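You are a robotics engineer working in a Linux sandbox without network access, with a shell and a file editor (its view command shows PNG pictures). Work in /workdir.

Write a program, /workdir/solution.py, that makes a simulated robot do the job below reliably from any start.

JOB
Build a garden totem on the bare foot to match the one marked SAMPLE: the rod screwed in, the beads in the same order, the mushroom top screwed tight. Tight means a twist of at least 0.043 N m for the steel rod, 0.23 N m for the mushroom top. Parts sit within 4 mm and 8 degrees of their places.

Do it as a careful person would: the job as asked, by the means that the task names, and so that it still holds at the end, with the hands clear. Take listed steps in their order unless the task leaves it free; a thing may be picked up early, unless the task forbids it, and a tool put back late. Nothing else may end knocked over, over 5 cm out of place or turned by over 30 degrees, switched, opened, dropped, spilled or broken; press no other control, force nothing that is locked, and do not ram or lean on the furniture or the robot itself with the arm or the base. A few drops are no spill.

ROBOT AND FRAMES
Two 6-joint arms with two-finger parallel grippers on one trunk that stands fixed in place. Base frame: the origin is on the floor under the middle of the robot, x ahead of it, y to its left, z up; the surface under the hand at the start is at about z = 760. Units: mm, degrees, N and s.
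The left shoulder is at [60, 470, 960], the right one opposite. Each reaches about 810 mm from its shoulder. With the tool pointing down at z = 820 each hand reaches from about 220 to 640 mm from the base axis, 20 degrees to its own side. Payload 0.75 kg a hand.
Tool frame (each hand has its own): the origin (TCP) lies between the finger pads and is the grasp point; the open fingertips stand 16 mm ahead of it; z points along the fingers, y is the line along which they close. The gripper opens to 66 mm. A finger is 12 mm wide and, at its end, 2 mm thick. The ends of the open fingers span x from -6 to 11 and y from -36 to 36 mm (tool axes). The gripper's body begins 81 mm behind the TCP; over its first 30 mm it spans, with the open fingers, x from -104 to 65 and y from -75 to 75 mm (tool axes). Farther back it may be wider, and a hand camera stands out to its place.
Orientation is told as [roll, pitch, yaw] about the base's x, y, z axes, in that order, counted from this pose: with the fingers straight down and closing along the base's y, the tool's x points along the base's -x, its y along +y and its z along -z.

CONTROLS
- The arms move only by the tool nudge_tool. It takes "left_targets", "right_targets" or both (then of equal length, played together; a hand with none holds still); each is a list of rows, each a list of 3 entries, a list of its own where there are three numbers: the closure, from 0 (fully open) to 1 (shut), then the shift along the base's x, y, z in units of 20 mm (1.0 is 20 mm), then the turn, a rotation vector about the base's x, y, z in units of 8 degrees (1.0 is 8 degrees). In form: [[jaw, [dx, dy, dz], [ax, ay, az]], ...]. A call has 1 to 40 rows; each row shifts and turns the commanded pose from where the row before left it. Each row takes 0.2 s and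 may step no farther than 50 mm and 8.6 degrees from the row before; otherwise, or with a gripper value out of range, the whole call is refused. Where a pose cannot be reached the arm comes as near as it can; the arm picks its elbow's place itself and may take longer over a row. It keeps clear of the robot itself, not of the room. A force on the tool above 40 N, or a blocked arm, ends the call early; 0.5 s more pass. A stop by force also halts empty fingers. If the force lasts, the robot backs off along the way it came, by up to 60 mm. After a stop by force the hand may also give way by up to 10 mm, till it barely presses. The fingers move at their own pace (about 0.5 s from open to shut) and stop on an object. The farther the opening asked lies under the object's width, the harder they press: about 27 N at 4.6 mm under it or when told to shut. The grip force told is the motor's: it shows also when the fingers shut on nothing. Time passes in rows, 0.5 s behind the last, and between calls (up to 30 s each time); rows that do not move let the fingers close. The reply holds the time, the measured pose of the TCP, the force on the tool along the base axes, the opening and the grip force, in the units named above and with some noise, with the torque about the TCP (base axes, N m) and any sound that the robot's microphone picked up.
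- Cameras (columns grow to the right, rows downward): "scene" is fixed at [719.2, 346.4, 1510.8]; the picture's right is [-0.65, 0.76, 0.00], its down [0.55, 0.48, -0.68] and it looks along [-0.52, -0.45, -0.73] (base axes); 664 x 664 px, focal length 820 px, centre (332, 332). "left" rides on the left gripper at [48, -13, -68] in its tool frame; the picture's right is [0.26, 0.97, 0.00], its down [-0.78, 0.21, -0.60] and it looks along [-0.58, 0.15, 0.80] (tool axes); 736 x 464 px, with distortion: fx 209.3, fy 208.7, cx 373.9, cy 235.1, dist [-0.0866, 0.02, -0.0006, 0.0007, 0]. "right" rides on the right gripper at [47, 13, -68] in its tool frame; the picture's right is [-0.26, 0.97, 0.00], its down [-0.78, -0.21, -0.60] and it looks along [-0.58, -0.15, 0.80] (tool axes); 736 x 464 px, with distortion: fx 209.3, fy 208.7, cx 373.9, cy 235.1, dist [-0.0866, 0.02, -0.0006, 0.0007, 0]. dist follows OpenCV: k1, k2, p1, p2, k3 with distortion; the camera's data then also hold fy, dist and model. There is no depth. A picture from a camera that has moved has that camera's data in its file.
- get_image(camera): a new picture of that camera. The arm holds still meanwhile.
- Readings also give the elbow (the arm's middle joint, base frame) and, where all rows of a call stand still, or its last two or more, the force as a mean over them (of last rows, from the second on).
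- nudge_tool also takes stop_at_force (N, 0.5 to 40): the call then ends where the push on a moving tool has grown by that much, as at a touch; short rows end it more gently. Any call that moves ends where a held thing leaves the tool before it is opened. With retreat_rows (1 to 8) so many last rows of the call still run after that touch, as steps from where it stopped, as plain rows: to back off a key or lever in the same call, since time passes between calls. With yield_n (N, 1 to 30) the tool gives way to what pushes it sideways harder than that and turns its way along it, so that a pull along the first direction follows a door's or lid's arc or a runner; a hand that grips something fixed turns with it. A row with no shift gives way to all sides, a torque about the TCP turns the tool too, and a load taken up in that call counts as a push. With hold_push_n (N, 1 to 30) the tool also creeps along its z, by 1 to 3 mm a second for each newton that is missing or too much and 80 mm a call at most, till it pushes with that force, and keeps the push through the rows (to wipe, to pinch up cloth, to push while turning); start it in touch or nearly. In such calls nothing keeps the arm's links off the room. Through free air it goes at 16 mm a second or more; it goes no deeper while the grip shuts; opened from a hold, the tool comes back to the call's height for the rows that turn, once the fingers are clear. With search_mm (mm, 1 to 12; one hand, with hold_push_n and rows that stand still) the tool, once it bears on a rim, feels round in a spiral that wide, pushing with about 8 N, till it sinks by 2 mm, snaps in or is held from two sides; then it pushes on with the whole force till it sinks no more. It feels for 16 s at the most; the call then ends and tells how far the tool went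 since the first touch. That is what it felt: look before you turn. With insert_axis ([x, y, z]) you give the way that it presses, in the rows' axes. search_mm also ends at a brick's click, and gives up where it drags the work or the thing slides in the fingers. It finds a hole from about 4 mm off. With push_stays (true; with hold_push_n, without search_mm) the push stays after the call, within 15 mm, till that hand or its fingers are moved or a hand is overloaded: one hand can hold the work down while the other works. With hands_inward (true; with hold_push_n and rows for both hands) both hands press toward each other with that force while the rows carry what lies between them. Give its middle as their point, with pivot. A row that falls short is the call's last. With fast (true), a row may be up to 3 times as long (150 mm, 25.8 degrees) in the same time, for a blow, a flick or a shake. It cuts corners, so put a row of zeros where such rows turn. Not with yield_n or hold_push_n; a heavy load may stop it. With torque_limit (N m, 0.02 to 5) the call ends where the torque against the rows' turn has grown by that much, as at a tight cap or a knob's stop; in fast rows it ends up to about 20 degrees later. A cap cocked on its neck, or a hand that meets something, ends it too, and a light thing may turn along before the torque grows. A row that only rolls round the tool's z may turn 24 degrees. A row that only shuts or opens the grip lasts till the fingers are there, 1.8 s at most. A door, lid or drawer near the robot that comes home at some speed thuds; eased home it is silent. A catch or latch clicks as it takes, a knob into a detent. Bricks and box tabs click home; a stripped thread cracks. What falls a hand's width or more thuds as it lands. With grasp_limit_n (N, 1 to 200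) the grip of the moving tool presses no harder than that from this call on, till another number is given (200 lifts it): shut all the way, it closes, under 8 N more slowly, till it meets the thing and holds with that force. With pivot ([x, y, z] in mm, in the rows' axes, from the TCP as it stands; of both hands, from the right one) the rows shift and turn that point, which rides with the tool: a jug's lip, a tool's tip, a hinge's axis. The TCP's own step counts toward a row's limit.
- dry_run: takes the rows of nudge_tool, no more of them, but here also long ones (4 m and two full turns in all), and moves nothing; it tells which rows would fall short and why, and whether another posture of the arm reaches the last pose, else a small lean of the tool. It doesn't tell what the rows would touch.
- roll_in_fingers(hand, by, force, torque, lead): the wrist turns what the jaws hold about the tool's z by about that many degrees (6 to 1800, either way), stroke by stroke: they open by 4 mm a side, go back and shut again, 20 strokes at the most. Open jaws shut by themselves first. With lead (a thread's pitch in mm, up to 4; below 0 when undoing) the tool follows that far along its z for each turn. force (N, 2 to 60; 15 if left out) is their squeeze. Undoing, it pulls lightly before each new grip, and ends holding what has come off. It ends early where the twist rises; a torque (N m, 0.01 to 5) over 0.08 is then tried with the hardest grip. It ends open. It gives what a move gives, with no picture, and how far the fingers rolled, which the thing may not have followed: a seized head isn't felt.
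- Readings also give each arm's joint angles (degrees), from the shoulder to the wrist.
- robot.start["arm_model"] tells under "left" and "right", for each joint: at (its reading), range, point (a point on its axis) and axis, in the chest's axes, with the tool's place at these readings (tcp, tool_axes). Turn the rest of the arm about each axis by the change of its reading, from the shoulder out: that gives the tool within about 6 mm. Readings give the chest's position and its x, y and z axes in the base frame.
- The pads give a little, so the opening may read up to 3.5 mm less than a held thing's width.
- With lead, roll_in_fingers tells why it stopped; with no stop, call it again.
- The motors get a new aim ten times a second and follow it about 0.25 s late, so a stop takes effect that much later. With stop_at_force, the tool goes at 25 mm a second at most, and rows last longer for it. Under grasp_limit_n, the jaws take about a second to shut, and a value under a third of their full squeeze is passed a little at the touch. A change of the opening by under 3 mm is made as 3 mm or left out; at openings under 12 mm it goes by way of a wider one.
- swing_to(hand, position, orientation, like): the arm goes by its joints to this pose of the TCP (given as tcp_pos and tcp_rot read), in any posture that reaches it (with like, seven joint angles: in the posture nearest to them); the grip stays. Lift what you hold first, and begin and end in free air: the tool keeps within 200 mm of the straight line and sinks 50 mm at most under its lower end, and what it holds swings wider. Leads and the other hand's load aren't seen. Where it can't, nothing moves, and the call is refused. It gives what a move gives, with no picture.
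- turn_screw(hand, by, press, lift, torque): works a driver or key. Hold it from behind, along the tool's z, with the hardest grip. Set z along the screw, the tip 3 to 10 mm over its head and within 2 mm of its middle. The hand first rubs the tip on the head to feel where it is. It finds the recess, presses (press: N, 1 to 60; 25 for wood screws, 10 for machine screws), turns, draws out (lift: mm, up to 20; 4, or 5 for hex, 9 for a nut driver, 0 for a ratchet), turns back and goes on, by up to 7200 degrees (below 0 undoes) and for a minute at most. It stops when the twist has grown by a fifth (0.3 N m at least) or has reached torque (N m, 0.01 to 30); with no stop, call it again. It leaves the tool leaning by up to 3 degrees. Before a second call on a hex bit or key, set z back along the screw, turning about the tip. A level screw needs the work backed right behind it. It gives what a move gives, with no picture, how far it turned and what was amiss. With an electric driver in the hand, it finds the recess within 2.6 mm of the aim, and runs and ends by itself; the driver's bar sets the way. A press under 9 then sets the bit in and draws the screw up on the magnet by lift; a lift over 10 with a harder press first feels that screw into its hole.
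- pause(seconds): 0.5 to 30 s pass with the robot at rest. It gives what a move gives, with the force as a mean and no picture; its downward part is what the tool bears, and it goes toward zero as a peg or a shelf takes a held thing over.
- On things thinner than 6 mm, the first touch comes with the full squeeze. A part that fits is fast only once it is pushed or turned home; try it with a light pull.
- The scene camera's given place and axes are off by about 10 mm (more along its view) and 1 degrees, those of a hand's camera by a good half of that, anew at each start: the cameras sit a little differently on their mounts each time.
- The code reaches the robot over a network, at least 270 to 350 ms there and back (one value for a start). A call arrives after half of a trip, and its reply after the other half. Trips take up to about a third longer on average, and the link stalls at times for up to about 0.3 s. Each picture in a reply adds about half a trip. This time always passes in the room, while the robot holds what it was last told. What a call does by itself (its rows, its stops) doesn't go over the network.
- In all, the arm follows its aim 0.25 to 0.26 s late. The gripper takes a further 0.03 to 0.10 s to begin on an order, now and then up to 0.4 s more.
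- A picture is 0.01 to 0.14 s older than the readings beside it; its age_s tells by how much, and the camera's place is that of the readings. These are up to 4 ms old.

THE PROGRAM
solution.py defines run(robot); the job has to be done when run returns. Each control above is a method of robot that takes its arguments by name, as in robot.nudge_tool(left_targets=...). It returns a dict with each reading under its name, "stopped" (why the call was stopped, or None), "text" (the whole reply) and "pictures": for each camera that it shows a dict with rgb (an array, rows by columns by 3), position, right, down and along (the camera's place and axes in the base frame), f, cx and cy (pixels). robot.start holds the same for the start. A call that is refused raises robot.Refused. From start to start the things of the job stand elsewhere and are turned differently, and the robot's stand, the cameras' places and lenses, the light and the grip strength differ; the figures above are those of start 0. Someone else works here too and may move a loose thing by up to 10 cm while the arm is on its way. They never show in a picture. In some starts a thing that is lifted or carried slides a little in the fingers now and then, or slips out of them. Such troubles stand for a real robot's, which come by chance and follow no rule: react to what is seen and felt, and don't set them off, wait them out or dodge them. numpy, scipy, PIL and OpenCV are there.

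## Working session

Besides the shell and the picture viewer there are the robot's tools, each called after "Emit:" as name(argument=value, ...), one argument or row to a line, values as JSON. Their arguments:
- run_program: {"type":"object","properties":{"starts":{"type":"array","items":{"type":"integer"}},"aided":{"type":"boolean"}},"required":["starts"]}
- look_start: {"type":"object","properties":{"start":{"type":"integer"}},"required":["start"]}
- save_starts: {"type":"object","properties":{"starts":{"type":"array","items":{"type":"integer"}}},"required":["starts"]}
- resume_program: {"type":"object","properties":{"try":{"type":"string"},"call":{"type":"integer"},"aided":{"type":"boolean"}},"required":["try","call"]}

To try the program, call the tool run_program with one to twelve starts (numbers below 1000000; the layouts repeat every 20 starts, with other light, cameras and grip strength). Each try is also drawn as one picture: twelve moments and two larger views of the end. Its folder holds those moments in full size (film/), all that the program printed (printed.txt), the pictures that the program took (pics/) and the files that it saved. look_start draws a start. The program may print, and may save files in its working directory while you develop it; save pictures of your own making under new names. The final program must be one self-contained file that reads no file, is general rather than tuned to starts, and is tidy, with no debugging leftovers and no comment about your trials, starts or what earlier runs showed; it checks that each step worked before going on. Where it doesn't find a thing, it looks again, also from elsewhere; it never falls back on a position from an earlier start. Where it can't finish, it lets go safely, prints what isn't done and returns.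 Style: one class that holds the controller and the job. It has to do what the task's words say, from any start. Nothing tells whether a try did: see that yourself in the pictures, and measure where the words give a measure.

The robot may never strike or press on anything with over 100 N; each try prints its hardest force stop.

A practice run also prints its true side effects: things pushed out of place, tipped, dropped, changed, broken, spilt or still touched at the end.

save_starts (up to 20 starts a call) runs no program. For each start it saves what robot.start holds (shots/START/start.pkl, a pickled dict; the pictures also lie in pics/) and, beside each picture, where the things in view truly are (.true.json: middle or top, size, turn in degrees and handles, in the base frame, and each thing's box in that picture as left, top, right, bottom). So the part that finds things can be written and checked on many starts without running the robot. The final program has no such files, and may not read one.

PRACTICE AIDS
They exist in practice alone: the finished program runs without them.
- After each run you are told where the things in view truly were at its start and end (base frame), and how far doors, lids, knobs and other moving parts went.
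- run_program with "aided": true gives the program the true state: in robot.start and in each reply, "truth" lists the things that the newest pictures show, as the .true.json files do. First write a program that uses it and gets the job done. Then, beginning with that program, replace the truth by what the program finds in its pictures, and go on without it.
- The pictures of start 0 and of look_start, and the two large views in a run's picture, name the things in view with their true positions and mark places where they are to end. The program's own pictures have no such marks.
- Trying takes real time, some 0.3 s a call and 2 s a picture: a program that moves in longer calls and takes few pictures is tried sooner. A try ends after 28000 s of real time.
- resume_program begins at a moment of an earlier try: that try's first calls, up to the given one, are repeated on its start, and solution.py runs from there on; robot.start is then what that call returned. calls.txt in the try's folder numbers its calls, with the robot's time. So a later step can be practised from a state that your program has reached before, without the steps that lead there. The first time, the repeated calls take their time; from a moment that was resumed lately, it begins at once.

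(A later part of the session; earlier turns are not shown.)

```bash
cd /workdir/src; cat d_room.py; sed -n 1,250p e_job.py
```

```text
# Room for the arm

MAP_CELL, MAP_HALF, MARGINS = 2.0, 500.0, (2, 4, 8, 14, 22)


def height_maps(bodies):
    """The height of the table and of what is on it, with everything widened by each of the margins."""
    heights = np.full((int(2 * MAP_HALF / MAP_CELL) + 1,) * 2, -BOARD_THICKNESS, np.float32)
    fixed = [body.corners for body in BOARD if body.paint != "paper"]
    for corners in sorted(fixed + bodies, key=lambda corners: corners[:, 2].max()):
        cv2.fillConvexPoly(heights, cv2.convexHull(cells_of(corners)), float(corners[:, 2].max()))
    sizes = [2 * int(margin / MAP_CELL) + 1 for margin in MARGINS]
    return np.stack([cv2.dilate(heights, cv2.getStructuringElement(cv2.MORPH_ELLIPSE, (size, size))) for size in sizes])


def cells_of(points):
    return np.round(np.clip(points[:, :2] + MAP_HALF, 0, 2 * MAP_HALF) / MAP_CELL).astype(np.int32)


def headroom(maps, points):
    """For each margin, how far the points keep above everything."""
    columns, rows = cells_of(points).T
    return (points[:, 2] - maps[:, rows, columns]).min(1)


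def skin(sections, gap=9.0):
    """Points all over a body that is given by rectangular sections: z, the span in x and the span in y."""
    points = []
    for ends in zip(sections, sections[1:]):
        first, last = np.array([[[x0, y0, z], [x1, y1, z]] for z, x0, x1, y0, y1 in ends], float)
        size = np.maximum(first[1] - first[0], last[1] - last[0]) + np.abs(first[0] - last[0]) * Z
        shares = box(*[np.linspace(0, 1, 2 + int(length / gap)) for length in size])
        shares = shares[((shares == 0) | (shares == 1)).any(1)]
        low, high = first[:, None] + shares[:, 2:] * (last - first)[:, None]
        points.append(low + shares * (high - low))
    return np.concatenate(points)


FINGER = skin([(16, -2, 10, 0, 2), (-45, -26, 28, 5, 27), (-75, -20, 20, 5, 27)], 7)
GRIPPER_BODY = np.r_[skin([(-74, -20, 20, -75, 75), (-100, -26, 24, -75, 75)]),  # the fingers' rail
                     skin([(-69, 35, 60, -24, 24), (-82, 22, 65, -24, 24), (-95, 22, 60, -24, 24)]),  # the camera
                     skin([(-87, -39, 33, -25, 25), (-100, -39, 33, -40, 40)]),  # the motor
                     skin([(-95, -104, -96, -25, 25), (-117, -114, -39, -25, 25)]),  # the housing beside it
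                     skin([(-115, -39, 39, -39, 39), (-220, -39, 39, -39, 39)], 14)]  # the wrist


def gripper_points(opening):
    return np.r_[FINGER + Y * opening / 2, (FINGER + Y * opening / 2) * [1, -1, 1], GRIPPER_BODY]


def arm_points(arm, q, tool_points):
    """The given points on the tool, and points under the forearm, in the board's frame."""
    tool = true_pose(arm.hand, arm.model, q)
    forearm = about_z(q[0] - arm.model[9]) @ about_y(q[1] + q[2])
    underside = box((35,), (-35, -12, 12, 35), np.arange(0, -FOREARM, -20))
    return np.r_[posed(tool_points, tool), tool.place - HAND * tool.axes[:, 2] + underside @ forearm.T]


def ease_of(arm, maps, tool_points, places, axes):
    """How well the arm can pass these places with these tool axes: from 1 down, or None if it can't."""
    qs = [joints_for(arm, place, axes) for place in places]
    if not all(in_range(q) for q in qs):
        return None
    room = np.min([headroom(maps, arm_points(arm, q, tool_points)) for q in qs], 0) > 1.5
    if not room[0]:
        return None
    limits = np.minimum(qs - JOINT_MIN, JOINT_MAX - qs).min() / (12 * DEG)
    twist = np.abs(qs)[:, [3, 5]].max(0) @ [0.2, 0.1]
    return [0.0, 0.5, 0.8, 0.95, 1.0][room.sum() - 1] - 0.3 * max(1 - limits, 0) - twist


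def line_between(arm, start, place, axes, step=25.0, swing=8 * DEG):
    """Joint angles along the straight way from a pose to another."""
    vector = turn_vector(axes @ start.axes.T)
    count = int(np.ceil(max(np.linalg.norm(place - start.place) / step, np.linalg.norm(vector) / swing, 1)))
    poses = [(start.place + share * (place - start.place), turn(share * vector) @ start.axes)
             for share in np.arange(1, count + 1) / count]
    return [joints_for(arm, within_reach(arm, *pose), pose[1]) for pose in poses]


def route_between(arm, maps, tool_points, start, place, axes):
    """Joint angles straight up, across at the lowest safe height, and straight down."""
    goal = Record(place=place, axes=axes)
    for height in np.arange(40, 400, 20):
        up, down = (line_between(arm, end, end.place + Z * max(height - end.place[2], 0), end.axes)
                    for end in (start, goal))
        count = 2 + int((np.abs(down[-1] - up[-1]) / np.array([3.5, 3.5, 4, 6, 6, 7]) / DEG).max())
        across = np.linspace(up[-1], down[-1], count)
        if all(in_range(q, 4 * DEG) and headroom(maps, arm_points(arm, q, tool_points))[-1] > 15 for q in across):
            return up + list(across[1:]) + down[-2::-1] + [joints_for(arm, place, axes)]
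    raise RuntimeError("no free way for the " + arm.hand + " arm")


def axis_near(part, pose, way):
    """The part's axis; for a part that is alike at both ends, the end that points more this way."""
    axis = pose.axes[:, 2]
    return -axis if part is not TOP and axis @ way < 0 else axis


def upright_grip(part, held):
    """The tool's lean that holds a part upright, and the tool's axes that do so at azimuth zero."""
    up = axis_near(part, held, -Z - 0.1 * X)
    lean = np.arctan2(-up[0], -up[2])
    return lean, tilt_to(leaning(0, lean) @ up).T @ leaning(0, lean)


def lower_end(part, held):
    return held.place - axis_near(part, held, -Z - 0.1 * X) * part.height / 2


def opening_for(part):
    return min(2 * part.radius + 20, FULL_OPENING)


def grasp_with(part, pose, axes, maps):
    """Where these tool axes take a part, with the fingertips just clear of the ground; None if they can't."""
    way = unit(Z - axes[:, 1] * axes[2, 1])
    place = pose.place + axis_near(part, pose, Z) * part.grip_level - axes @ GRIP_POINT
    tips = box((-1, 4, 9), np.linspace(2 * part.radius - 3, opening_for(part) + 4, 6) / 2, (16,))
    lack = 2.5 - headroom(maps, place + np.r_[tips, tips * [1, -1, 1]] @ axes.T)[0]
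    place = place + way * max(lack, 0) / way[2]
    held = Record(place=(pose.place - place) @ axes * [1, 0, 1], axes=axes.T @ pose.axes)
    return Record(place=place, axes=axes, way=way, held=held, lack=max(lack, 0)) if lack < 8 else None


def release_height(part, held, axes, seat):
    """How low a bead's middle can be led down the rod before the fingers or the palm meet something."""
    fingers = np.concatenate(finger_corners(2 * part.radius))
    lowest = min(((fingers - held.place) @ axes[2]).min(), -part.height / 2)
    return max(seat - part.height / 2 - lowest + 1.5, ROD_TIP + (74 + held.place[2]) / axes[2, 2])


# The controller and the job

MODEL_DOUBT = np.r_[np.array([1, 0.7, 0.7, 2, 1.5, 3.5]) * DEG, 25, 25, 1.5, 6 * DEG]
MODEL_DRIFT = np.r_[np.array([0.15, 0.15, 0.2, 0.6, 0.4, 0.6]) * DEG, 0.3, 0.3, 0, 0.05 * DEG]
MOUNT_DOUBT, FOOT_PLAY = np.repeat([0.3, 0.002], 3), np.array([0.7, 0.7, 0.02])
PARKING = {"left": np.array([280.0, 470, 1100]), "right": np.array([280.0, -470, 1100])}
SEARCH_SPOTS = [(-60, 130), (-60, -130), (40, 0), (-140, 0), (40, 260), (-120, 280), (60, -130), (-120, -280),
                (160, 130), (160, -100), (0, -320), (0, 400)]
PLACING_LEANS, SETTING_LEANS = (-22 * DEG, 48 * DEG), (-46 * DEG, 60 * DEG)
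GRASP_LEANS = np.array([-150, -135, -120, -105, -90, -75, -60, -40, -20, -10, 0, 10, 18, 25, 32, 40, 47,
                        60, 75, 90, 105, 120, 135, 150, 165, 180]) * DEG
PROBES = np.r_[np.zeros((2, 3)), circle(6)[[0, 3, 1, 4, 2, 5]]]
SEEN, CLEARLY_SEEN, BOARD_SEEN = 0.2, 0.42, 0.33


class TotemBuilder:
    """Steers both arms by what their cameras see of the board, and builds the totem with them."""

    def __init__(self, robot):
        self.robot, self.reply = robot, robot.start
        self.arms = [Record(hand=hand, model=np.r_[np.zeros(8), BOARD_LEVEL, 0], doubt=np.diag(MODEL_DOUBT ** 2),
                            seen=read_joints(robot.start, hand), command=None, trim=np.zeros((2, 6)),
                            opening=FULL_OPENING, mount=None, white=None, part=None, held=None, parked=False)
                     for hand in SHOULDER]
        for arm in self.arms:
            view = relative(make_view(robot.start["pictures"][arm.hand]), *read_pose(robot.start, arm.hand))
            arm.mount = find_mount(view, self.reading(arm, "grip_width"))
        self.foot = np.zeros(3)
        self.poses = {ROD.name: upright_at(HOLDER + Z * ROD_LENGTH / 2)}
        self.last_spots, self.order, self.built = {}, [], []

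    # Moving

    def joints(self, arm):
        return read_joints(self.reply, arm.hand)

    def tool(self, arm):
        return true_pose(arm.hand, arm.model, self.joints(arm))

    def reading(self, arm, name):
        return np.array(self.reply[arm.hand + "_" + name], float)

    def anchor(self, arm):
        """Sets the arm's command to where the arm is, so that the command is known."""
        if arm.command is None:
            q = self.joints(arm)
            command = q + dead_band(q)[0]
            place, axes, _ = forward(arm.hand, command)
            angles = Rotation.from_matrix(axes @ DOWN).as_euler("xyz", degrees=True)
            self.reply = self.robot.swing_to(hand=arm.hand, position=place.tolist(), orientation=angles.tolist(),
                                             like=self.reading(arm, "joint angles").tolist())
            arm.command = command

    def nudge(self, arm, steps, **options):
        jaw = float(np.clip(1 - arm.opening / FULL_OPENING, 0, 1))
        rows = [[jaw, (shift / 20).tolist(), (vector / (8 * DEG)).tolist()] for shift, vector in steps]
        for first in range(0, len(rows), 40):
            self.reply = self.robot.nudge_tool(**{arm.hand + "_targets": rows[first:first + 40]}, **options)
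            if self.reply["stopped"]:
                arm.command = None
                raise RuntimeError(self.reply["stopped"])

    def send(self, arm, commands, rests=1, fast=False):
        """Plays joint commands as rows of tool steps."""
        poses, steps = [forward(arm.hand, q) for q in [arm.command] + commands], []
        for (place, axes, _), (next_place, next_axes, _) in zip(poses, poses[1:]):
            shift, vector = next_place - place, turn_vector(next_axes @ axes.T)
            count = 1 + int(max(np.linalg.norm(shift) / 48, np.linalg.norm(vector) / ((25 if fast else 8.4) * DEG)))
            steps += [(shift / count, vector / count)] * count
        arm.command = commands[-1]
        self.nudge(arm, steps + [np.zeros((2, 3))] * rests, fast=fast)

    def steer(self, arm, route, free=True, **options):
        """Leads the joints along a route, allowing for their sag and friction; a free move refines that."""
        self.anchor(arm)
        q = self.joints(arm)
        middle, half = dead_band(q)
        side, run, commands = np.clip((arm.command - q - middle) / half, -1, 1), np.zeros(6), []
        for step in np.diff([q] + route, axis=0):
            q = q + step
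            side, run = np.clip(side + step / (0.04 * DEG), -1, 1), np.where(step * run >= 0, run + step, step)
            middle, half = dead_band(q)
            commands.append(q + middle + side * half + np.where(side > 0, arm.trim[1], arm.trim[0]))
        self.send(arm, commands, **options)
        if free:
            short = np.clip(q - self.joints(arm), -0.007, 0.007) * (np.abs(run) > DEG)
            arm.command = arm.command - 0.45 * short
            arm.trim += 0.12 * short * np.sign(run) * [[-1], [1]]

    def slide(self, arm, place, axes, step=25.0, free=True):
        self.steer(arm, line_between(arm, self.tool(arm), place, axes, step), free)

    def travel(self, arm, place, axes):
        """Goes to a pose over everything on the table, with the other arm out of the way."""
        for other in self.arms:
            if other is not arm:
                self.park(other)
        arm.parked = False
        self.steer(arm, route_between(arm, self.maps(), self.load_points(arm), self.tool(arm), place, axes))

    def park(self, arm):
        if not arm.parked:
            goal = true_pose(arm.hand, arm.model, inverse(arm.hand, PARKING[arm.hand], DOWN))
            self.steer(arm, route_between(arm, self.maps(), self.load_points(arm), self.tool(arm), **vars(goal)))
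            arm.parked = True

    def settle(self, arm, place, axes, point=GRIP_POINT, leeway=0.8, tries=5):
        """Takes out what a move has left over at a point of the tool, with as few joints as will do."""
        self.anchor(arm)
        scale = 1 / np.array([leeway, leeway, 2, 1.2 * DEG, 1.2 * DEG, 2 * DEG])
        last_way, last_q = np.zeros(6), self.joints(arm)
        for _ in range(tries):
            q, tool = self.joints(arm), self.tool(arm)
            miss = scale * np.r_[place + axes @ point - posed(point, tool), turn_vector(axes @ tool.axes.T)]
            if np.linalg.norm(miss) < 1.2:
                return
            shifts, turns = about_z(-arm.model[9]) @ forward(arm.hand, q + arm.model[:6])[2].reshape(2, 3, 6)
            step = fewest_joints(np.r_[shifts + np.cross(turns.T, axes @ point).T, turns] * scale[:, None], miss)
            if not step.any():
                return
            way, (middle, half) = np.sign(step), dead_band(q)
            command = np.where(way == 0, (arm.command + q + middle) / 2,
                               q + step + middle + way * half + np.where(way > 0, arm.trim[1], arm.trim[0]))
            stuck = (way != 0) & (way == last_way) & (np.abs(q - last_q) < 0.06 * DEG)
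            last_way, last_q = way, q
            self.send(arm, [np.where(stuck, way * np.maximum(way * command, way * arm.command + JOINT_JERK), command)])

    def sink(self, arm, place, axes, depth):
        """Goes down from a pose in small steps; True if something stops it before that depth."""
        least = np.inf
        for down in np.linspace(0, depth, 2 + int(depth / 3))[1:]:
            self.slide(arm, place - Z * down, axes, free=False)
            push = self.reading(arm, "wrist_force")[2]
            least, short = min(least, push), self.tool(arm).place[2] - place[2] + down
            if short > 4.5 or (short > 2 and push > max(least, 3) + 4.5):
                return True
        return False

    def set_jaws(self, arm, opening, force=FULL_GRIP):
        arm.opening = opening
        self.nudge(arm, [np.zeros((2, 3))], grasp_limit_n=force)

    def grips(self, arm, part):
        return -7 < self.reading(arm, "grip_width") - 2 * part.radius < 2.5 and self.reading(arm, "grip_width") > 3.5

    def maps(self, *without):
        return height_maps([posed(PARTS[name].bulk, pose) for name, pose in self.poses.items() if name not in without])

    def load_points(self, arm):
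        points = gripper_points(self.reading(arm, "grip_width"))
        return np.r_[points, posed(arm.part.bulk, arm.held)] if arm.part else points

    # Looking

    def photograph(self, arm):
        return make_view(self.robot.get_image(camera=arm.hand)["pictures"][arm.hand])

    def carried(self, arm):
        """The corners of the fingers and of what they hold, in the board's frame."""
        bodies = list(finger_corners(self.reading(arm, "grip_width"), -45.0))
        bodies += [posed(arm.part.bulk, arm.held)] if arm.part else []
        return [posed(corners, self.tool(arm)) for corners in bodies]

    def align(self, arm, view, model, doubt, rough):
        """The arm's model, its doubt and the view as a fit of the board corrects them, with the fit's quality."""
        def seen_with(model):
            tool = true_pose(arm.hand, model, self.joints(arm))
            return placed(view, posed(arm.mount.eye, tool), tool.axes @ arm.mount.axes)

        expected, probes = seen_with(model), [seen_with(model + step) for step in np.eye(10) * 1e-4]
        white = measure_white(expected)
        view.white = expected.white = arm.white if white is None else white
        if view.white is None:
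            return Record(quality=0.0)
        effect = np.stack([np.r_[probe.eye - expected.eye, turn_vector(probe.axes @ expected.axes.T)] / 1e-4
                           for probe in probes], 1)
        view_doubt, prior = effect @ doubt @ effect.T + np.diag(MOUNT_DOUBT ** 2), np.diag(np.r_[[0] * 6, FOOT_PLAY ** 2])
        prior[:6, :6] = view_doubt
        hiding = self.carried(arm) + [posed(PARTS[name].bulk, pose) for name, pose in self.poses.items()]
        solids = BOARD + [solid(corners, edged=False) for corners in hiding]
        state, covariance, quality = fit_board(expected, solids, search_board(expected)[0] if rough else np.zeros(6), prior)
        gain = doubt @ effect.T @ np.linalg.inv(view_doubt)
        return Record(model=model + gain @ state[:6], doubt=doubt - gain @ (view_doubt - covariance[:6, :6]) @ gain.T,
                      view=shifted(expected, state), foot=state[6:] * FLAT, quality=quality)

    def lock_on(self, arm, view, boards):
        """Tries rough poses of the board on a view and adopts the best, if the board truly shows there."""
        doubt = np.diag(MODEL_DOUBT ** 2)
        fits = [self.align(arm, view, np.r_[np.zeros(6), board], doubt, True) for board in boards]
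        fit = max(fits, key=lambda fit: fit.quality)
        if fit.quality < BOARD_SEEN:
            return False
        fit = self.align(arm, view, fit.model, doubt, False)
        arm.model, arm.doubt, arm.white, arm.seen = fit.model, fit.doubt, fit.view.white, self.joints(arm)
        self.note_parts(fit.view)
        return True

    def look(self, arm):
        """Takes a picture, corrects the arm's model by it and notes where the loose parts lie."""
        view, q = self.photograph(arm), self.joints(arm)
        doubt = arm.doubt + np.diag(MODEL_DRIFT * min(1, 0.15 + 2 * np.abs(q - arm.seen).max())) ** 2
        fit = self.align(arm, view, arm.model, doubt, False)
        if fit.quality < BOARD_SEEN:
            other = self.align(arm, view, arm.model, doubt + np.diag(MODEL_DOUBT ** 2) / 4, True)
            fit = other if other.quality > max(BOARD_SEEN, fit.quality + 0.1) else fit
        arm.model, arm.doubt, arm.white, arm.seen, self.foot = fit.model, fit.doubt, fit.view.white, q, fit.foot
        fit.view.quality, fit.view.carried = fit.quality, self.carried(arm)
        self.note_parts(fit.view, arm.part)
        return fit.view

    def note_parts(self, view, arm_part=None):
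        sort_colours(view)
        view.found = {}
        for part in BEADS + [TOP]:
            if part.name not in self.built and part is not arm_part:
                pose = find_resting(view, part)
                if pose and pose.quality > CLEARLY_SEEN:
                    self.poses[part.name] = view.found[part.name] = pose

    def find_board(self):
        """Lets each arm's camera find the board, from one place after another."""
        lost, known = list(self.arms), []
        for out, aside, lean in ((400, 190, 10), (470, 190, 25), (330, 260, 0), (450, 330, 20)):
            for arm in lost:
                side = np.sign(SHOULDER[arm.hand][1])
                goal = inverse(arm.hand, np.array([out, side * aside, 1100]), leaning(-side * 30 * DEG, lean * DEG))
                self.steer(arm, list(np.linspace(self.joints(arm), goal, 10)[1:]))
            views = {arm.hand: self.photograph(arm) for arm in lost}
            for arm in lost * 2:
                view = views[arm.hand]
                if arm.white is None and self.lock_on(arm, view, known or guess_board_poses(view, 3)):
                    known = [arm.model[6:]]
            lost = [arm for arm in lost if arm.white is None]
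            if not lost:
                return
        raise RuntimeError("the board isn't found")

    def view_spot(self, spot, distance, lean, aside=0.0):
        """Looks at a spot from about this distance and lean, with the arm that does so best."""
        maps, choices = self.maps(), []
        for arm in self.arms:
            points = self.load_points(arm)
            for swing, more, farther in itertools.product(np.arange(-60, 61, 20) * DEG, (0, 0.2, 0.4), (0, 60, 130)):
                axes = leaning(heading(spot - shoulder_of(arm)) + aside + swing, lean + more)
                place = spot - axes @ (arm.mount.eye + (distance + farther) * unit(Z - 0.25 * X))
                ease = ease_of(arm, maps, points, [place, place - 30 * Z], axes)
                if ease is not None:
                    choices.append((ease - abs(swing) / 2 - more - farther / 200 - 0.3 * arm.parked, arm, place, axes))
        if not choices:
            return None
```

```bash
cd /workdir/src; sed -n 250,660p e_job.py
```

```text
            return None
        _, arm, place, axes = max(choices, key=lambda choice: choice[0])
        self.travel(arm, place, axes)
        return self.look(arm)

    def read_sample(self):
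        for aside in (0, 0.6, -0.6):
            view = self.view_spot(SAMPLE + 95 * Z, 230, 40 * DEG, aside)
            self.order = view and read_order(view, SAMPLE)
            if self.order:
                return
        raise RuntimeError("the sample's beads can't be made out")

    def find(self, part):
        """Where a part lies; if that isn't known, looks for it from one place after another."""
        near = [self.last_spots[part.name][:2]] if part.name in self.last_spots else []
        for spot in near + SEARCH_SPOTS:
            if part.name in self.poses:
                break
            self.view_spot(np.r_[spot, 0.0], 300, 5 * DEG)
        if part.name not in self.poses:
            raise RuntimeError("the " + part.name + " isn't found")
        return self.poses[part.name]

    def forget(self, part):
        self.last_spots[part.name] = self.poses.pop(part.name).place

    def look_at_foot(self, arm):
        view = self.look(arm)
        if view.quality < BOARD_SEEN:
            raise RuntimeError("the foot doesn't show where it should")
        return view

    def sight(self, view, part, expected, play):
        """The pose of a part that stands on the board or the totem about where it is expected, or None."""
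        if part is ROD:
            pose = fit_rod(view, expected, expected.place * FLAT, np.r_[play, 0.012, 0.012, 0.001], view.carried)
        else:
            pose = find_near(view, part, expected, play)
        return pose if pose and pose.quality > SEEN else None

    def check_hold(self, arm, view):
        """Corrects how the part sits in the fingers, if the picture shows that it has slid."""
        view = placed(view, arm.mount.eye, arm.mount.axes)
        if arm.part is ROD:
            seen = fit_rod(view, arm.held, GRIP_POINT, np.array([1, 0.5, 2, 0.02, 0.08, 0.02]),
                           finger_corners(self.reading(arm, "grip_width"), -45.0))
        else:
            seen = find_near(view, arm.part, arm.held, np.array([2, 1, 2.0]))
        if seen and seen.quality > SEEN:
            shift = lower_end(arm.part, seen) - lower_end(arm.part, arm.held)
            if np.linalg.norm(shift) > 1.5 or tilt_between(axis_near(arm.part, seen, arm.held.axes[:, 2]),
                                                           arm.held.axes[:, 2]) > 5 * DEG:
                arm.held = seen

    # Planning

    def seat(self, part):
        """The height of a part's middle on the finished totem."""
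        if part is ROD:
            return ROD_TIP - ROD_LENGTH / 2
        if part is TOP:
            return ROD_TIP - TOP_LEAD_IN - TOP_THREAD + part.height / 2
        below = itertools.takewhile(lambda bead: bead is not part, self.order)
        return FOOT_HEIGHT + sum(bead.height for bead in below) + part.height / 2

    def plan_placing(self, arm, part, held, maps):
        """The best tool axes that hold a part upright over the foot, with their ease; None if there are none."""
        lean, upright = upright_grip(part, held)
        if not PLACING_LEANS[0] <= lean <= PLACING_LEANS[1]:
            return None
        seat, points, choices = self.seat(part), gripper_points(opening_for(part)), []
        lowest = seat if part is ROD or part is TOP else release_height(part, held, upright, seat)
        for swing in np.arange(-105, 106, 15) * DEG:
            axes = about_z(heading(-shoulder_of(arm)) + swing) @ upright
            places = [Z * height - axes @ held.place for height in (lowest, part.entry + part.height / 2 + 20)]
            ease = ease_of(arm, maps, points, places, axes)
            if ease is not None:
                choices.append(Record(axes=axes, ease=ease - (lowest - seat) / 100))
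        return max(choices, key=lambda choice: choice.ease, default=None)

    def plan_grasp(self, part, pose):
        """The best way to take a part; one that needs no second grasp, if there is one."""
        maps, totem_maps = self.maps(part.name), self.maps(part.name, *self.built)
        points, choices = gripper_points(opening_for(part)), []
        frame = tilt_to(axis_near(part, pose, Z))
        for arm, lean in itertools.product(self.arms, GRASP_LEANS):
            held = Record(place=GRIP_POINT - part.grip_level * leaning(0, lean)[2], axes=leaning(0, lean).T)
            placing = self.plan_placing(arm, part, held, totem_maps)
            lean = upright_grip(part, held)[0]
            worth = placing.ease if placing else -1 - 3 * abs(lean - np.clip(lean, *SETTING_LEANS))
            worth -= abs(lean - part.best_lean) / 3
            for way in circle(72):
                axes = frame @ about_z(heading(way)) @ held.axes.T
                if axes[2, 2] > -np.cos(61 * DEG) or abs(axes[2, 1]) > 0.45:
                    continue
                grasp = grasp_with(part, pose, axes, maps)
                if grasp:
                    places = [grasp.place, grasp.place + 25 * grasp.way, within_reach(arm, grasp.place + 140 * Z, axes)]
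                    grasp.arm, ease = arm, ease_of(arm, maps, points, places, axes)
                    if ease is not None:
                        choices.append((worth + ease - abs(axes[2, 1]) / 2 - grasp.lack / 50 - 0.1 * arm.parked, grasp))
        if not choices:
            raise RuntimeError("the " + part.name + " can't be reached")
        return max(choices, key=lambda choice: choice[0])[1]

    def plan_strokes(self, part):
        """The arm, and its tool axes in clockwise order, for the widest stroke about the totem's axis."""
        maps, points, choices = self.maps(*self.built), gripper_points(opening_for(part)), []
        spot = Z * (self.seat(part) + part.grip_level + 3)
        for arm, lean in itertools.product(self.arms, np.array([0, 14, 22, 30, 38, 46]) * DEG):
            def free(axes):
                q = joints_for(arm, spot - axes @ GRIP_POINT, axes)
                return in_range(q, -5 * DEG) and headroom(maps, arm_points(arm, q, points))[2] > 5

            swings = np.arange(56, -57, -8) if lean else np.arange(120, -121, -20)
            sweep = [leaning(heading(-shoulder_of(arm)) + swing * DEG, lean) for swing in swings]
            for run in [list(run) for passable, run in itertools.groupby(sweep, free) if passable]:
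                angle = (len(run) - 1) * (swings[0] - swings[1]) * DEG
                choices.append(Record(arm=arm, sweep=run, angle=angle, fast=not lean, worth=angle - lean / 2))
        plan = max(choices, key=lambda choice: choice.worth, default=None)
        if not plan or plan.angle < 20 * DEG:
            raise RuntimeError("there is no room to turn the " + part.name)
        return plan

    # Handling the parts

    def approach(self, part):
        """Brings the open fingers round a part, looking on the way; None if it doesn't lie as was thought."""
        pose = self.find(part)
        grasp = self.plan_grasp(part, pose)
        arm = grasp.arm
        self.set_jaws(arm, opening_for(part))
        self.travel(arm, within_reach(arm, grasp.place + 65 * grasp.way, grasp.axes), grasp.axes)
        for height in (25, 0, None):
            view = self.look(arm)
            seen = self.sight(view, part, pose, np.full(3, 0.5)) if part is ROD else view.found.get(part.name)
            if not seen and height != 25 and (part is ROD or colour_share(view, part, pose) > 0.8):
                seen = pose
            if not seen:
                self.forget(part)
                return None
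            before, after = axis_near(part, pose, Z), axis_near(part, seen, axis_near(part, pose, Z))
            if np.linalg.norm(seen.place - pose.place) > (12 if height == 25 else 5) or tilt_between(before, after) > 0.2:
                return None
            pose, grasp = seen, grasp_with(part, seen, turn(np.cross(before, after)) @ grasp.axes, self.maps(part.name))
            if not grasp:
                return None
            if height is not None:
                self.slide(arm, grasp.place + height * grasp.way, grasp.axes, 12)
            if height != 25:
                self.settle(arm, grasp.place, grasp.axes, leeway=1.0)
        grasp.arm, tool = arm, self.tool(arm)
        grasp.held = Record(place=(pose.place - tool.place) @ tool.axes * [1, 0, 1], axes=grasp.held.axes)
        return grasp

    def pick_up(self, part):
        grasp = next(filter(None, (self.approach(part) for _ in range(6))), None)
        if not grasp:
            raise RuntimeError("the " + part.name + " doesn't keep still")
        arm = grasp.arm
        self.set_jaws(arm, 0)
        if not self.grips(arm, part):
            raise RuntimeError("the grasp missed the " + part.name)
        self.forget(part)
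        arm.part, arm.held = part, grasp.held
        self.slide(arm, grasp.place + 40 * grasp.way, grasp.axes, 10, free=False)
        return arm

    def let_go(self, arm, clear_at):
        """Opens the fingers where they are and lifts them to this height."""
        part, tool = arm.part, self.tool(arm)
        self.poses[part.name] = Record(place=posed(arm.held.place, tool), axes=tool.axes @ arm.held.axes)
        arm.part = None
        self.set_jaws(arm, opening_for(part))
        self.slide(arm, tool.place * FLAT + Z * clear_at, tool.axes, 15)

    def plan_setting_down(self, arm):
        """The tool's pose that stands the held part, as upright as can be, on a free and handy spot of the board."""
        part, held, maps, choices = arm.part, arm.held, self.maps(), []
        wanted, points = upright_grip(part, held)[0], gripper_points(opening_for(part))
        shoulder = min(map(shoulder_of, self.arms), key=np.linalg.norm)
        spots = [spot for spot in box(range(-110, 41, 30), range(-90, 211, 30), (0,))
                 if np.linalg.norm(spot) > 100 and headroom(maps, spot + circle(8) * 18)[-2] >= 0]
        leans = np.unique(np.clip(np.clip(wanted, *SETTING_LEANS) + np.array([-18, -8, 0, 8, 18]) * DEG, *SETTING_LEANS))
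        for spot, swing, lean in itertools.product(spots, np.arange(-120, 121, 30) * DEG, leans):
            axes = leaning(heading(spot - shoulder_of(arm)) + swing, lean)
            place = spot - axes @ held.place * FLAT + Z * (1 - (posed(part.corners, held) @ axes[2]).min())
            ease = ease_of(arm, maps, points, [place, place + 40 * Z], axes)
            if ease is not None:
                far = max(np.linalg.norm(spot - shoulder) - 580, 0)
                choices.append((ease - 3 * abs(lean - wanted) - far / 100, place, axes))
        if not choices:
            raise RuntimeError("there is no room to put the " + part.name + " down")
        return max(choices, key=lambda choice: choice[0])[1:]

    def set_down(self, arm):
        part, (place, axes) = arm.part, self.plan_setting_down(arm)
        self.travel(arm, place + 30 * Z, axes)
        self.look(arm)
        self.slide(arm, place + 6 * Z, axes, 12)
        self.sink(arm, place + 6 * Z, axes, 6)
        self.let_go(arm, place[2] + 70)
        self.forget(part)

    def bring_over_foot(self, part):
        """Takes a part and holds it upright a little over its way in; gives the arm and its tool axes."""
        arm = next((arm for arm in self.arms if arm.part is part), None)
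        for _ in range(8):
            if not arm or not arm.part:
                arm = self.pick_up(part)
            held = arm.held
            plan = self.plan_placing(arm, part, held, self.maps(*self.built))
            if not plan:
                self.set_down(arm)
                continue
            self.travel(arm, self.place_over(arm, plan.axes, 20), plan.axes)
            self.check_hold(arm, self.look_at_foot(arm))
            if tilt_between(axis_near(part, arm.held, held.axes[:, 2]), held.axes[:, 2]) < 3 * DEG:
                return arm, plan.axes
        raise RuntimeError("the " + part.name + " can't be held upright")

    def place_over(self, arm, axes, gap):
        """The tool's place that holds the part's lower end this far over its way in."""
        return self.foot + Z * (arm.part.entry + gap) - axes @ lower_end(arm.part, arm.held)

    def touch_down(self, arm, axes, offset, depth):
        """Lowers the part at this offset from the totem's axis; gives how far its end got into its way in."""
        end = lower_end(arm.part, arm.held)
        self.slide(arm, self.place_over(arm, axes, 4) + offset, axes, 8)
        self.look_at_foot(arm)
        place = self.place_over(arm, axes, 4) + offset
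        self.settle(arm, place, axes, end, 0.5)
        self.sink(arm, place, axes, depth + 4)
        return arm.part.entry - posed(end, self.tool(arm))[2]

    def enter(self, part, depth, enough):
        """Feeds a part's lower end into the foot or onto the rod, feeling about if it doesn't go at once."""
        arm, axes = self.bring_over_foot(part)
        rim = self.touch_down(arm, axes, 9 * unit(axes[:, 1] * FLAT), depth) if part is ROD else 0.0
        for offset in PROBES * part.capture:
            if self.touch_down(arm, axes, offset, depth) > rim + enough:
                return arm, axes
        self.slide(arm, self.place_over(arm, axes, 20), axes, 8)
        raise RuntimeError("the " + part.name + " doesn't go in")

    def height_on_totem(self, view, part):
        """How far over its seat a part shows on the totem; None if it doesn't show there."""
        middle = upright_at(self.foot + Z * (self.seat(part) + part.thread / 2))
        seen = view and self.sight(view, part, middle, np.array([0.7, 0.7, 4]))
        if not seen or (np.abs(seen.place - middle.place) > [4, 4, 10]).any():
            return None
        return seen.place[2] - self.seat(part)

    def confirm(self, view, part):
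        if self.height_on_totem(view, part) is not None:
            self.poses[part.name] = upright_at(self.foot + Z * (self.seat(part) + part.thread))
            self.built.append(part.name)
        return part.name in self.built

    def add(self, part):
        """Stands the rod in the foot, threads a bead or sets the top on the rod, and sees that it is there."""
        if part.name in self.last_spots and not any(arm.part for arm in self.arms):
            if self.confirm(self.view_spot(Z * self.seat(part), 190, 25 * DEG), part):
                return
            if part.name in self.poses and np.linalg.norm(self.poses[part.name].place[:2]) < 15:
                self.forget(part)
        if part is ROD:
            arm, axes = self.enter(part, ROD_LEAD_IN + 3, 1.8)
        elif part is TOP:
            arm, axes = self.enter(part, TOP_LEAD_IN + 3, 4.0)
        else:
            arm, axes = self.enter(part, 12, 8.0)
            height = release_height(part, arm.held, axes, self.seat(part))
            self.slide(arm, self.foot + Z * height - axes @ arm.held.place, axes, 8, free=False)
        self.let_go(arm, max(self.seat(part) + part.height / 2 + part.thread, ROD_TIP) + 35)
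        if not self.confirm(self.look_at_foot(arm), part):
            raise RuntimeError("the " + part.name + " doesn't show on the totem")

    # Screwing

    def sweep(self, plan, orientations, height, free=True):
        """Swings the tool round the totem's axis; gives the twist read at the end."""
        route = [joints_for(plan.arm, self.foot + Z * height - axes @ GRIP_POINT, axes) for axes in orientations]
        self.steer(plan.arm, route, free, rests=2, fast=plan.fast)
        return self.reading(plan.arm, "wrist_torque")[2]

    def stroke(self, plan, part, height, force, push):
        """Grips at this height, turns clockwise, lets go and turns back; gives the twist that was read."""
        arm, axes = plan.arm, plan.sweep[0]
        self.settle(arm, self.foot + Z * height - axes @ GRIP_POINT, axes, leeway=1.3, tries=3)
        self.set_jaws(arm, 0, force)
        if not self.grips(arm, part):
            raise RuntimeError("the fingers missed the " + part.name)
        twist = self.sweep(plan, plan.sweep[1:], height - push, free=False)
        self.set_jaws(arm, min(2 * part.radius + 13, FULL_OPENING))
        self.sweep(plan, plan.sweep[-2::-1], height)
        return twist

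    def rise_over(self, plan, part):
        """Goes over the totem and tells how far the part still stands over its seat."""
        arm, axes = plan.arm, plan.sweep[len(plan.sweep) // 2]
        self.set_jaws(arm, opening_for(part))
        place = self.foot + Z * (self.seat(part) + part.height / 2 + 35) - axes @ GRIP_POINT
        self.travel(arm, within_reach(arm, place, axes), axes)
        spare = self.height_on_totem(self.look_at_foot(arm), part)
        if spare is None:
            raise RuntimeError("the " + part.name + " doesn't show on the totem")
        return float(np.clip(spare, 0, part.thread))

    def begin_strokes(self, plan, height):
        """Comes down round the part and makes a stroke with open fingers; gives the twist read by friction."""
        arm, middle = plan.arm, len(plan.sweep) // 2
        self.slide(arm, self.foot + Z * height - plan.sweep[middle] @ GRIP_POINT, plan.sweep[middle], 12)
        self.sweep(plan, plan.sweep[middle::-1], height)
        self.look_at_foot(arm)
        idle = self.sweep(plan, plan.sweep[1:], height)
        self.look_at_foot(arm)
        self.sweep(plan, plan.sweep[-2::-1], height)
        return idle

    def tighten_rod(self):
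        """The rod's small twist drowns in the joints' friction: turns on till it shows home, then some more."""
        plan = self.plan_strokes(ROD)
        for _ in range(4):
            spare = self.rise_over(plan, ROD)
            height = self.seat(ROD) + ROD.grip_level + spare
            self.begin_strokes(plan, height)
            for done in np.arange(0, spare + 1.5, PITCH * plan.angle / (2 * np.pi)):
                self.stroke(plan, ROD, height - min(done, spare), FULL_GRIP, 4 if spare - done > 3 else 1.5)
            if spare < 1.5:
                self.poses[ROD.name] = upright_at(self.foot + Z * self.seat(ROD))
                return
        raise RuntimeError("the rod doesn't go down its thread")

    def tighten_top(self):
        """Turns the top till the fingers slip on it at a twist well over the one asked for."""
        plan = self.plan_strokes(TOP)
        spare = self.rise_over(plan, TOP)
        height = self.seat(TOP) + TOP.grip_level + spare
        idle, force, firm = self.begin_strokes(plan, height), 14.0, 0
        for done in np.arange(0, 2 * TOP_THREAD + 2, PITCH * plan.angle / (2 * np.pi)):
            twist = self.stroke(plan, TOP, height - min(done, spare), force, 3 if spare - done > 2 else 1.5) - idle
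            firm = firm + 1 if twist > 1.5 * TOP_TWIST else 0
            if firm == 2:
                break
            if not firm and (twist > 0.7 * TOP_TWIST or done > spare + 2):
                force += 3
        if self.rise_over(plan, TOP) > 2.5 or firm < 2:
            raise RuntimeError("the top doesn't screw tight")

    # The job

    def recover(self):
        """After a trouble: notes what has left the fingers, frees empty ones and lifts the hand."""
        for arm in self.arms:
            if arm.parked:
                continue
            tool = self.tool(arm)
            if arm.part and not self.grips(arm, arm.part):
                self.last_spots[arm.part.name], arm.part = tool.place, None
            if not arm.part:
                self.set_jaws(arm, FULL_OPENING)
            self.slide(arm, tool.place + Z * 30, tool.axes, 10)

    def attempt(self, step, *parts):
        """Does a step; after a trouble, makes things safe and begins it anew. False if it never works."""
        for earlier in range(6):
            try:
                if earlier:
                    self.recover()
                step(*parts)
                return True
            except (RuntimeError, self.robot.Refused) as trouble:
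                print("Trouble:", trouble)
        return False

    def withdraw(self):
        for arm in self.arms:
            if arm.part:
                self.set_down(arm)
            if arm.white is not None:
                self.park(arm)

    def steps(self):
        yield "finding the board", self.find_board
        yield "reading the sample", self.read_sample
        yield "standing the rod in the foot", self.add, ROD
        yield "screwing the rod tight", self.tighten_rod
        for bead in self.order:
            yield "threading the " + bead.name, self.add, bead
        yield "setting the top on the rod", self.add, TOP
        yield "screwing the top tight", self.tighten_top

    def build(self):
        steps = self.steps()
        for name, *step in steps:
            if not self.attempt(*step):
                print("Not done:", ", ".join([name] + [later[0] for later in steps]))
                self.attempt(self.recover)
        self.attempt(self.withdraw)


def run(robot):
    TotemBuilder(robot).build()
```

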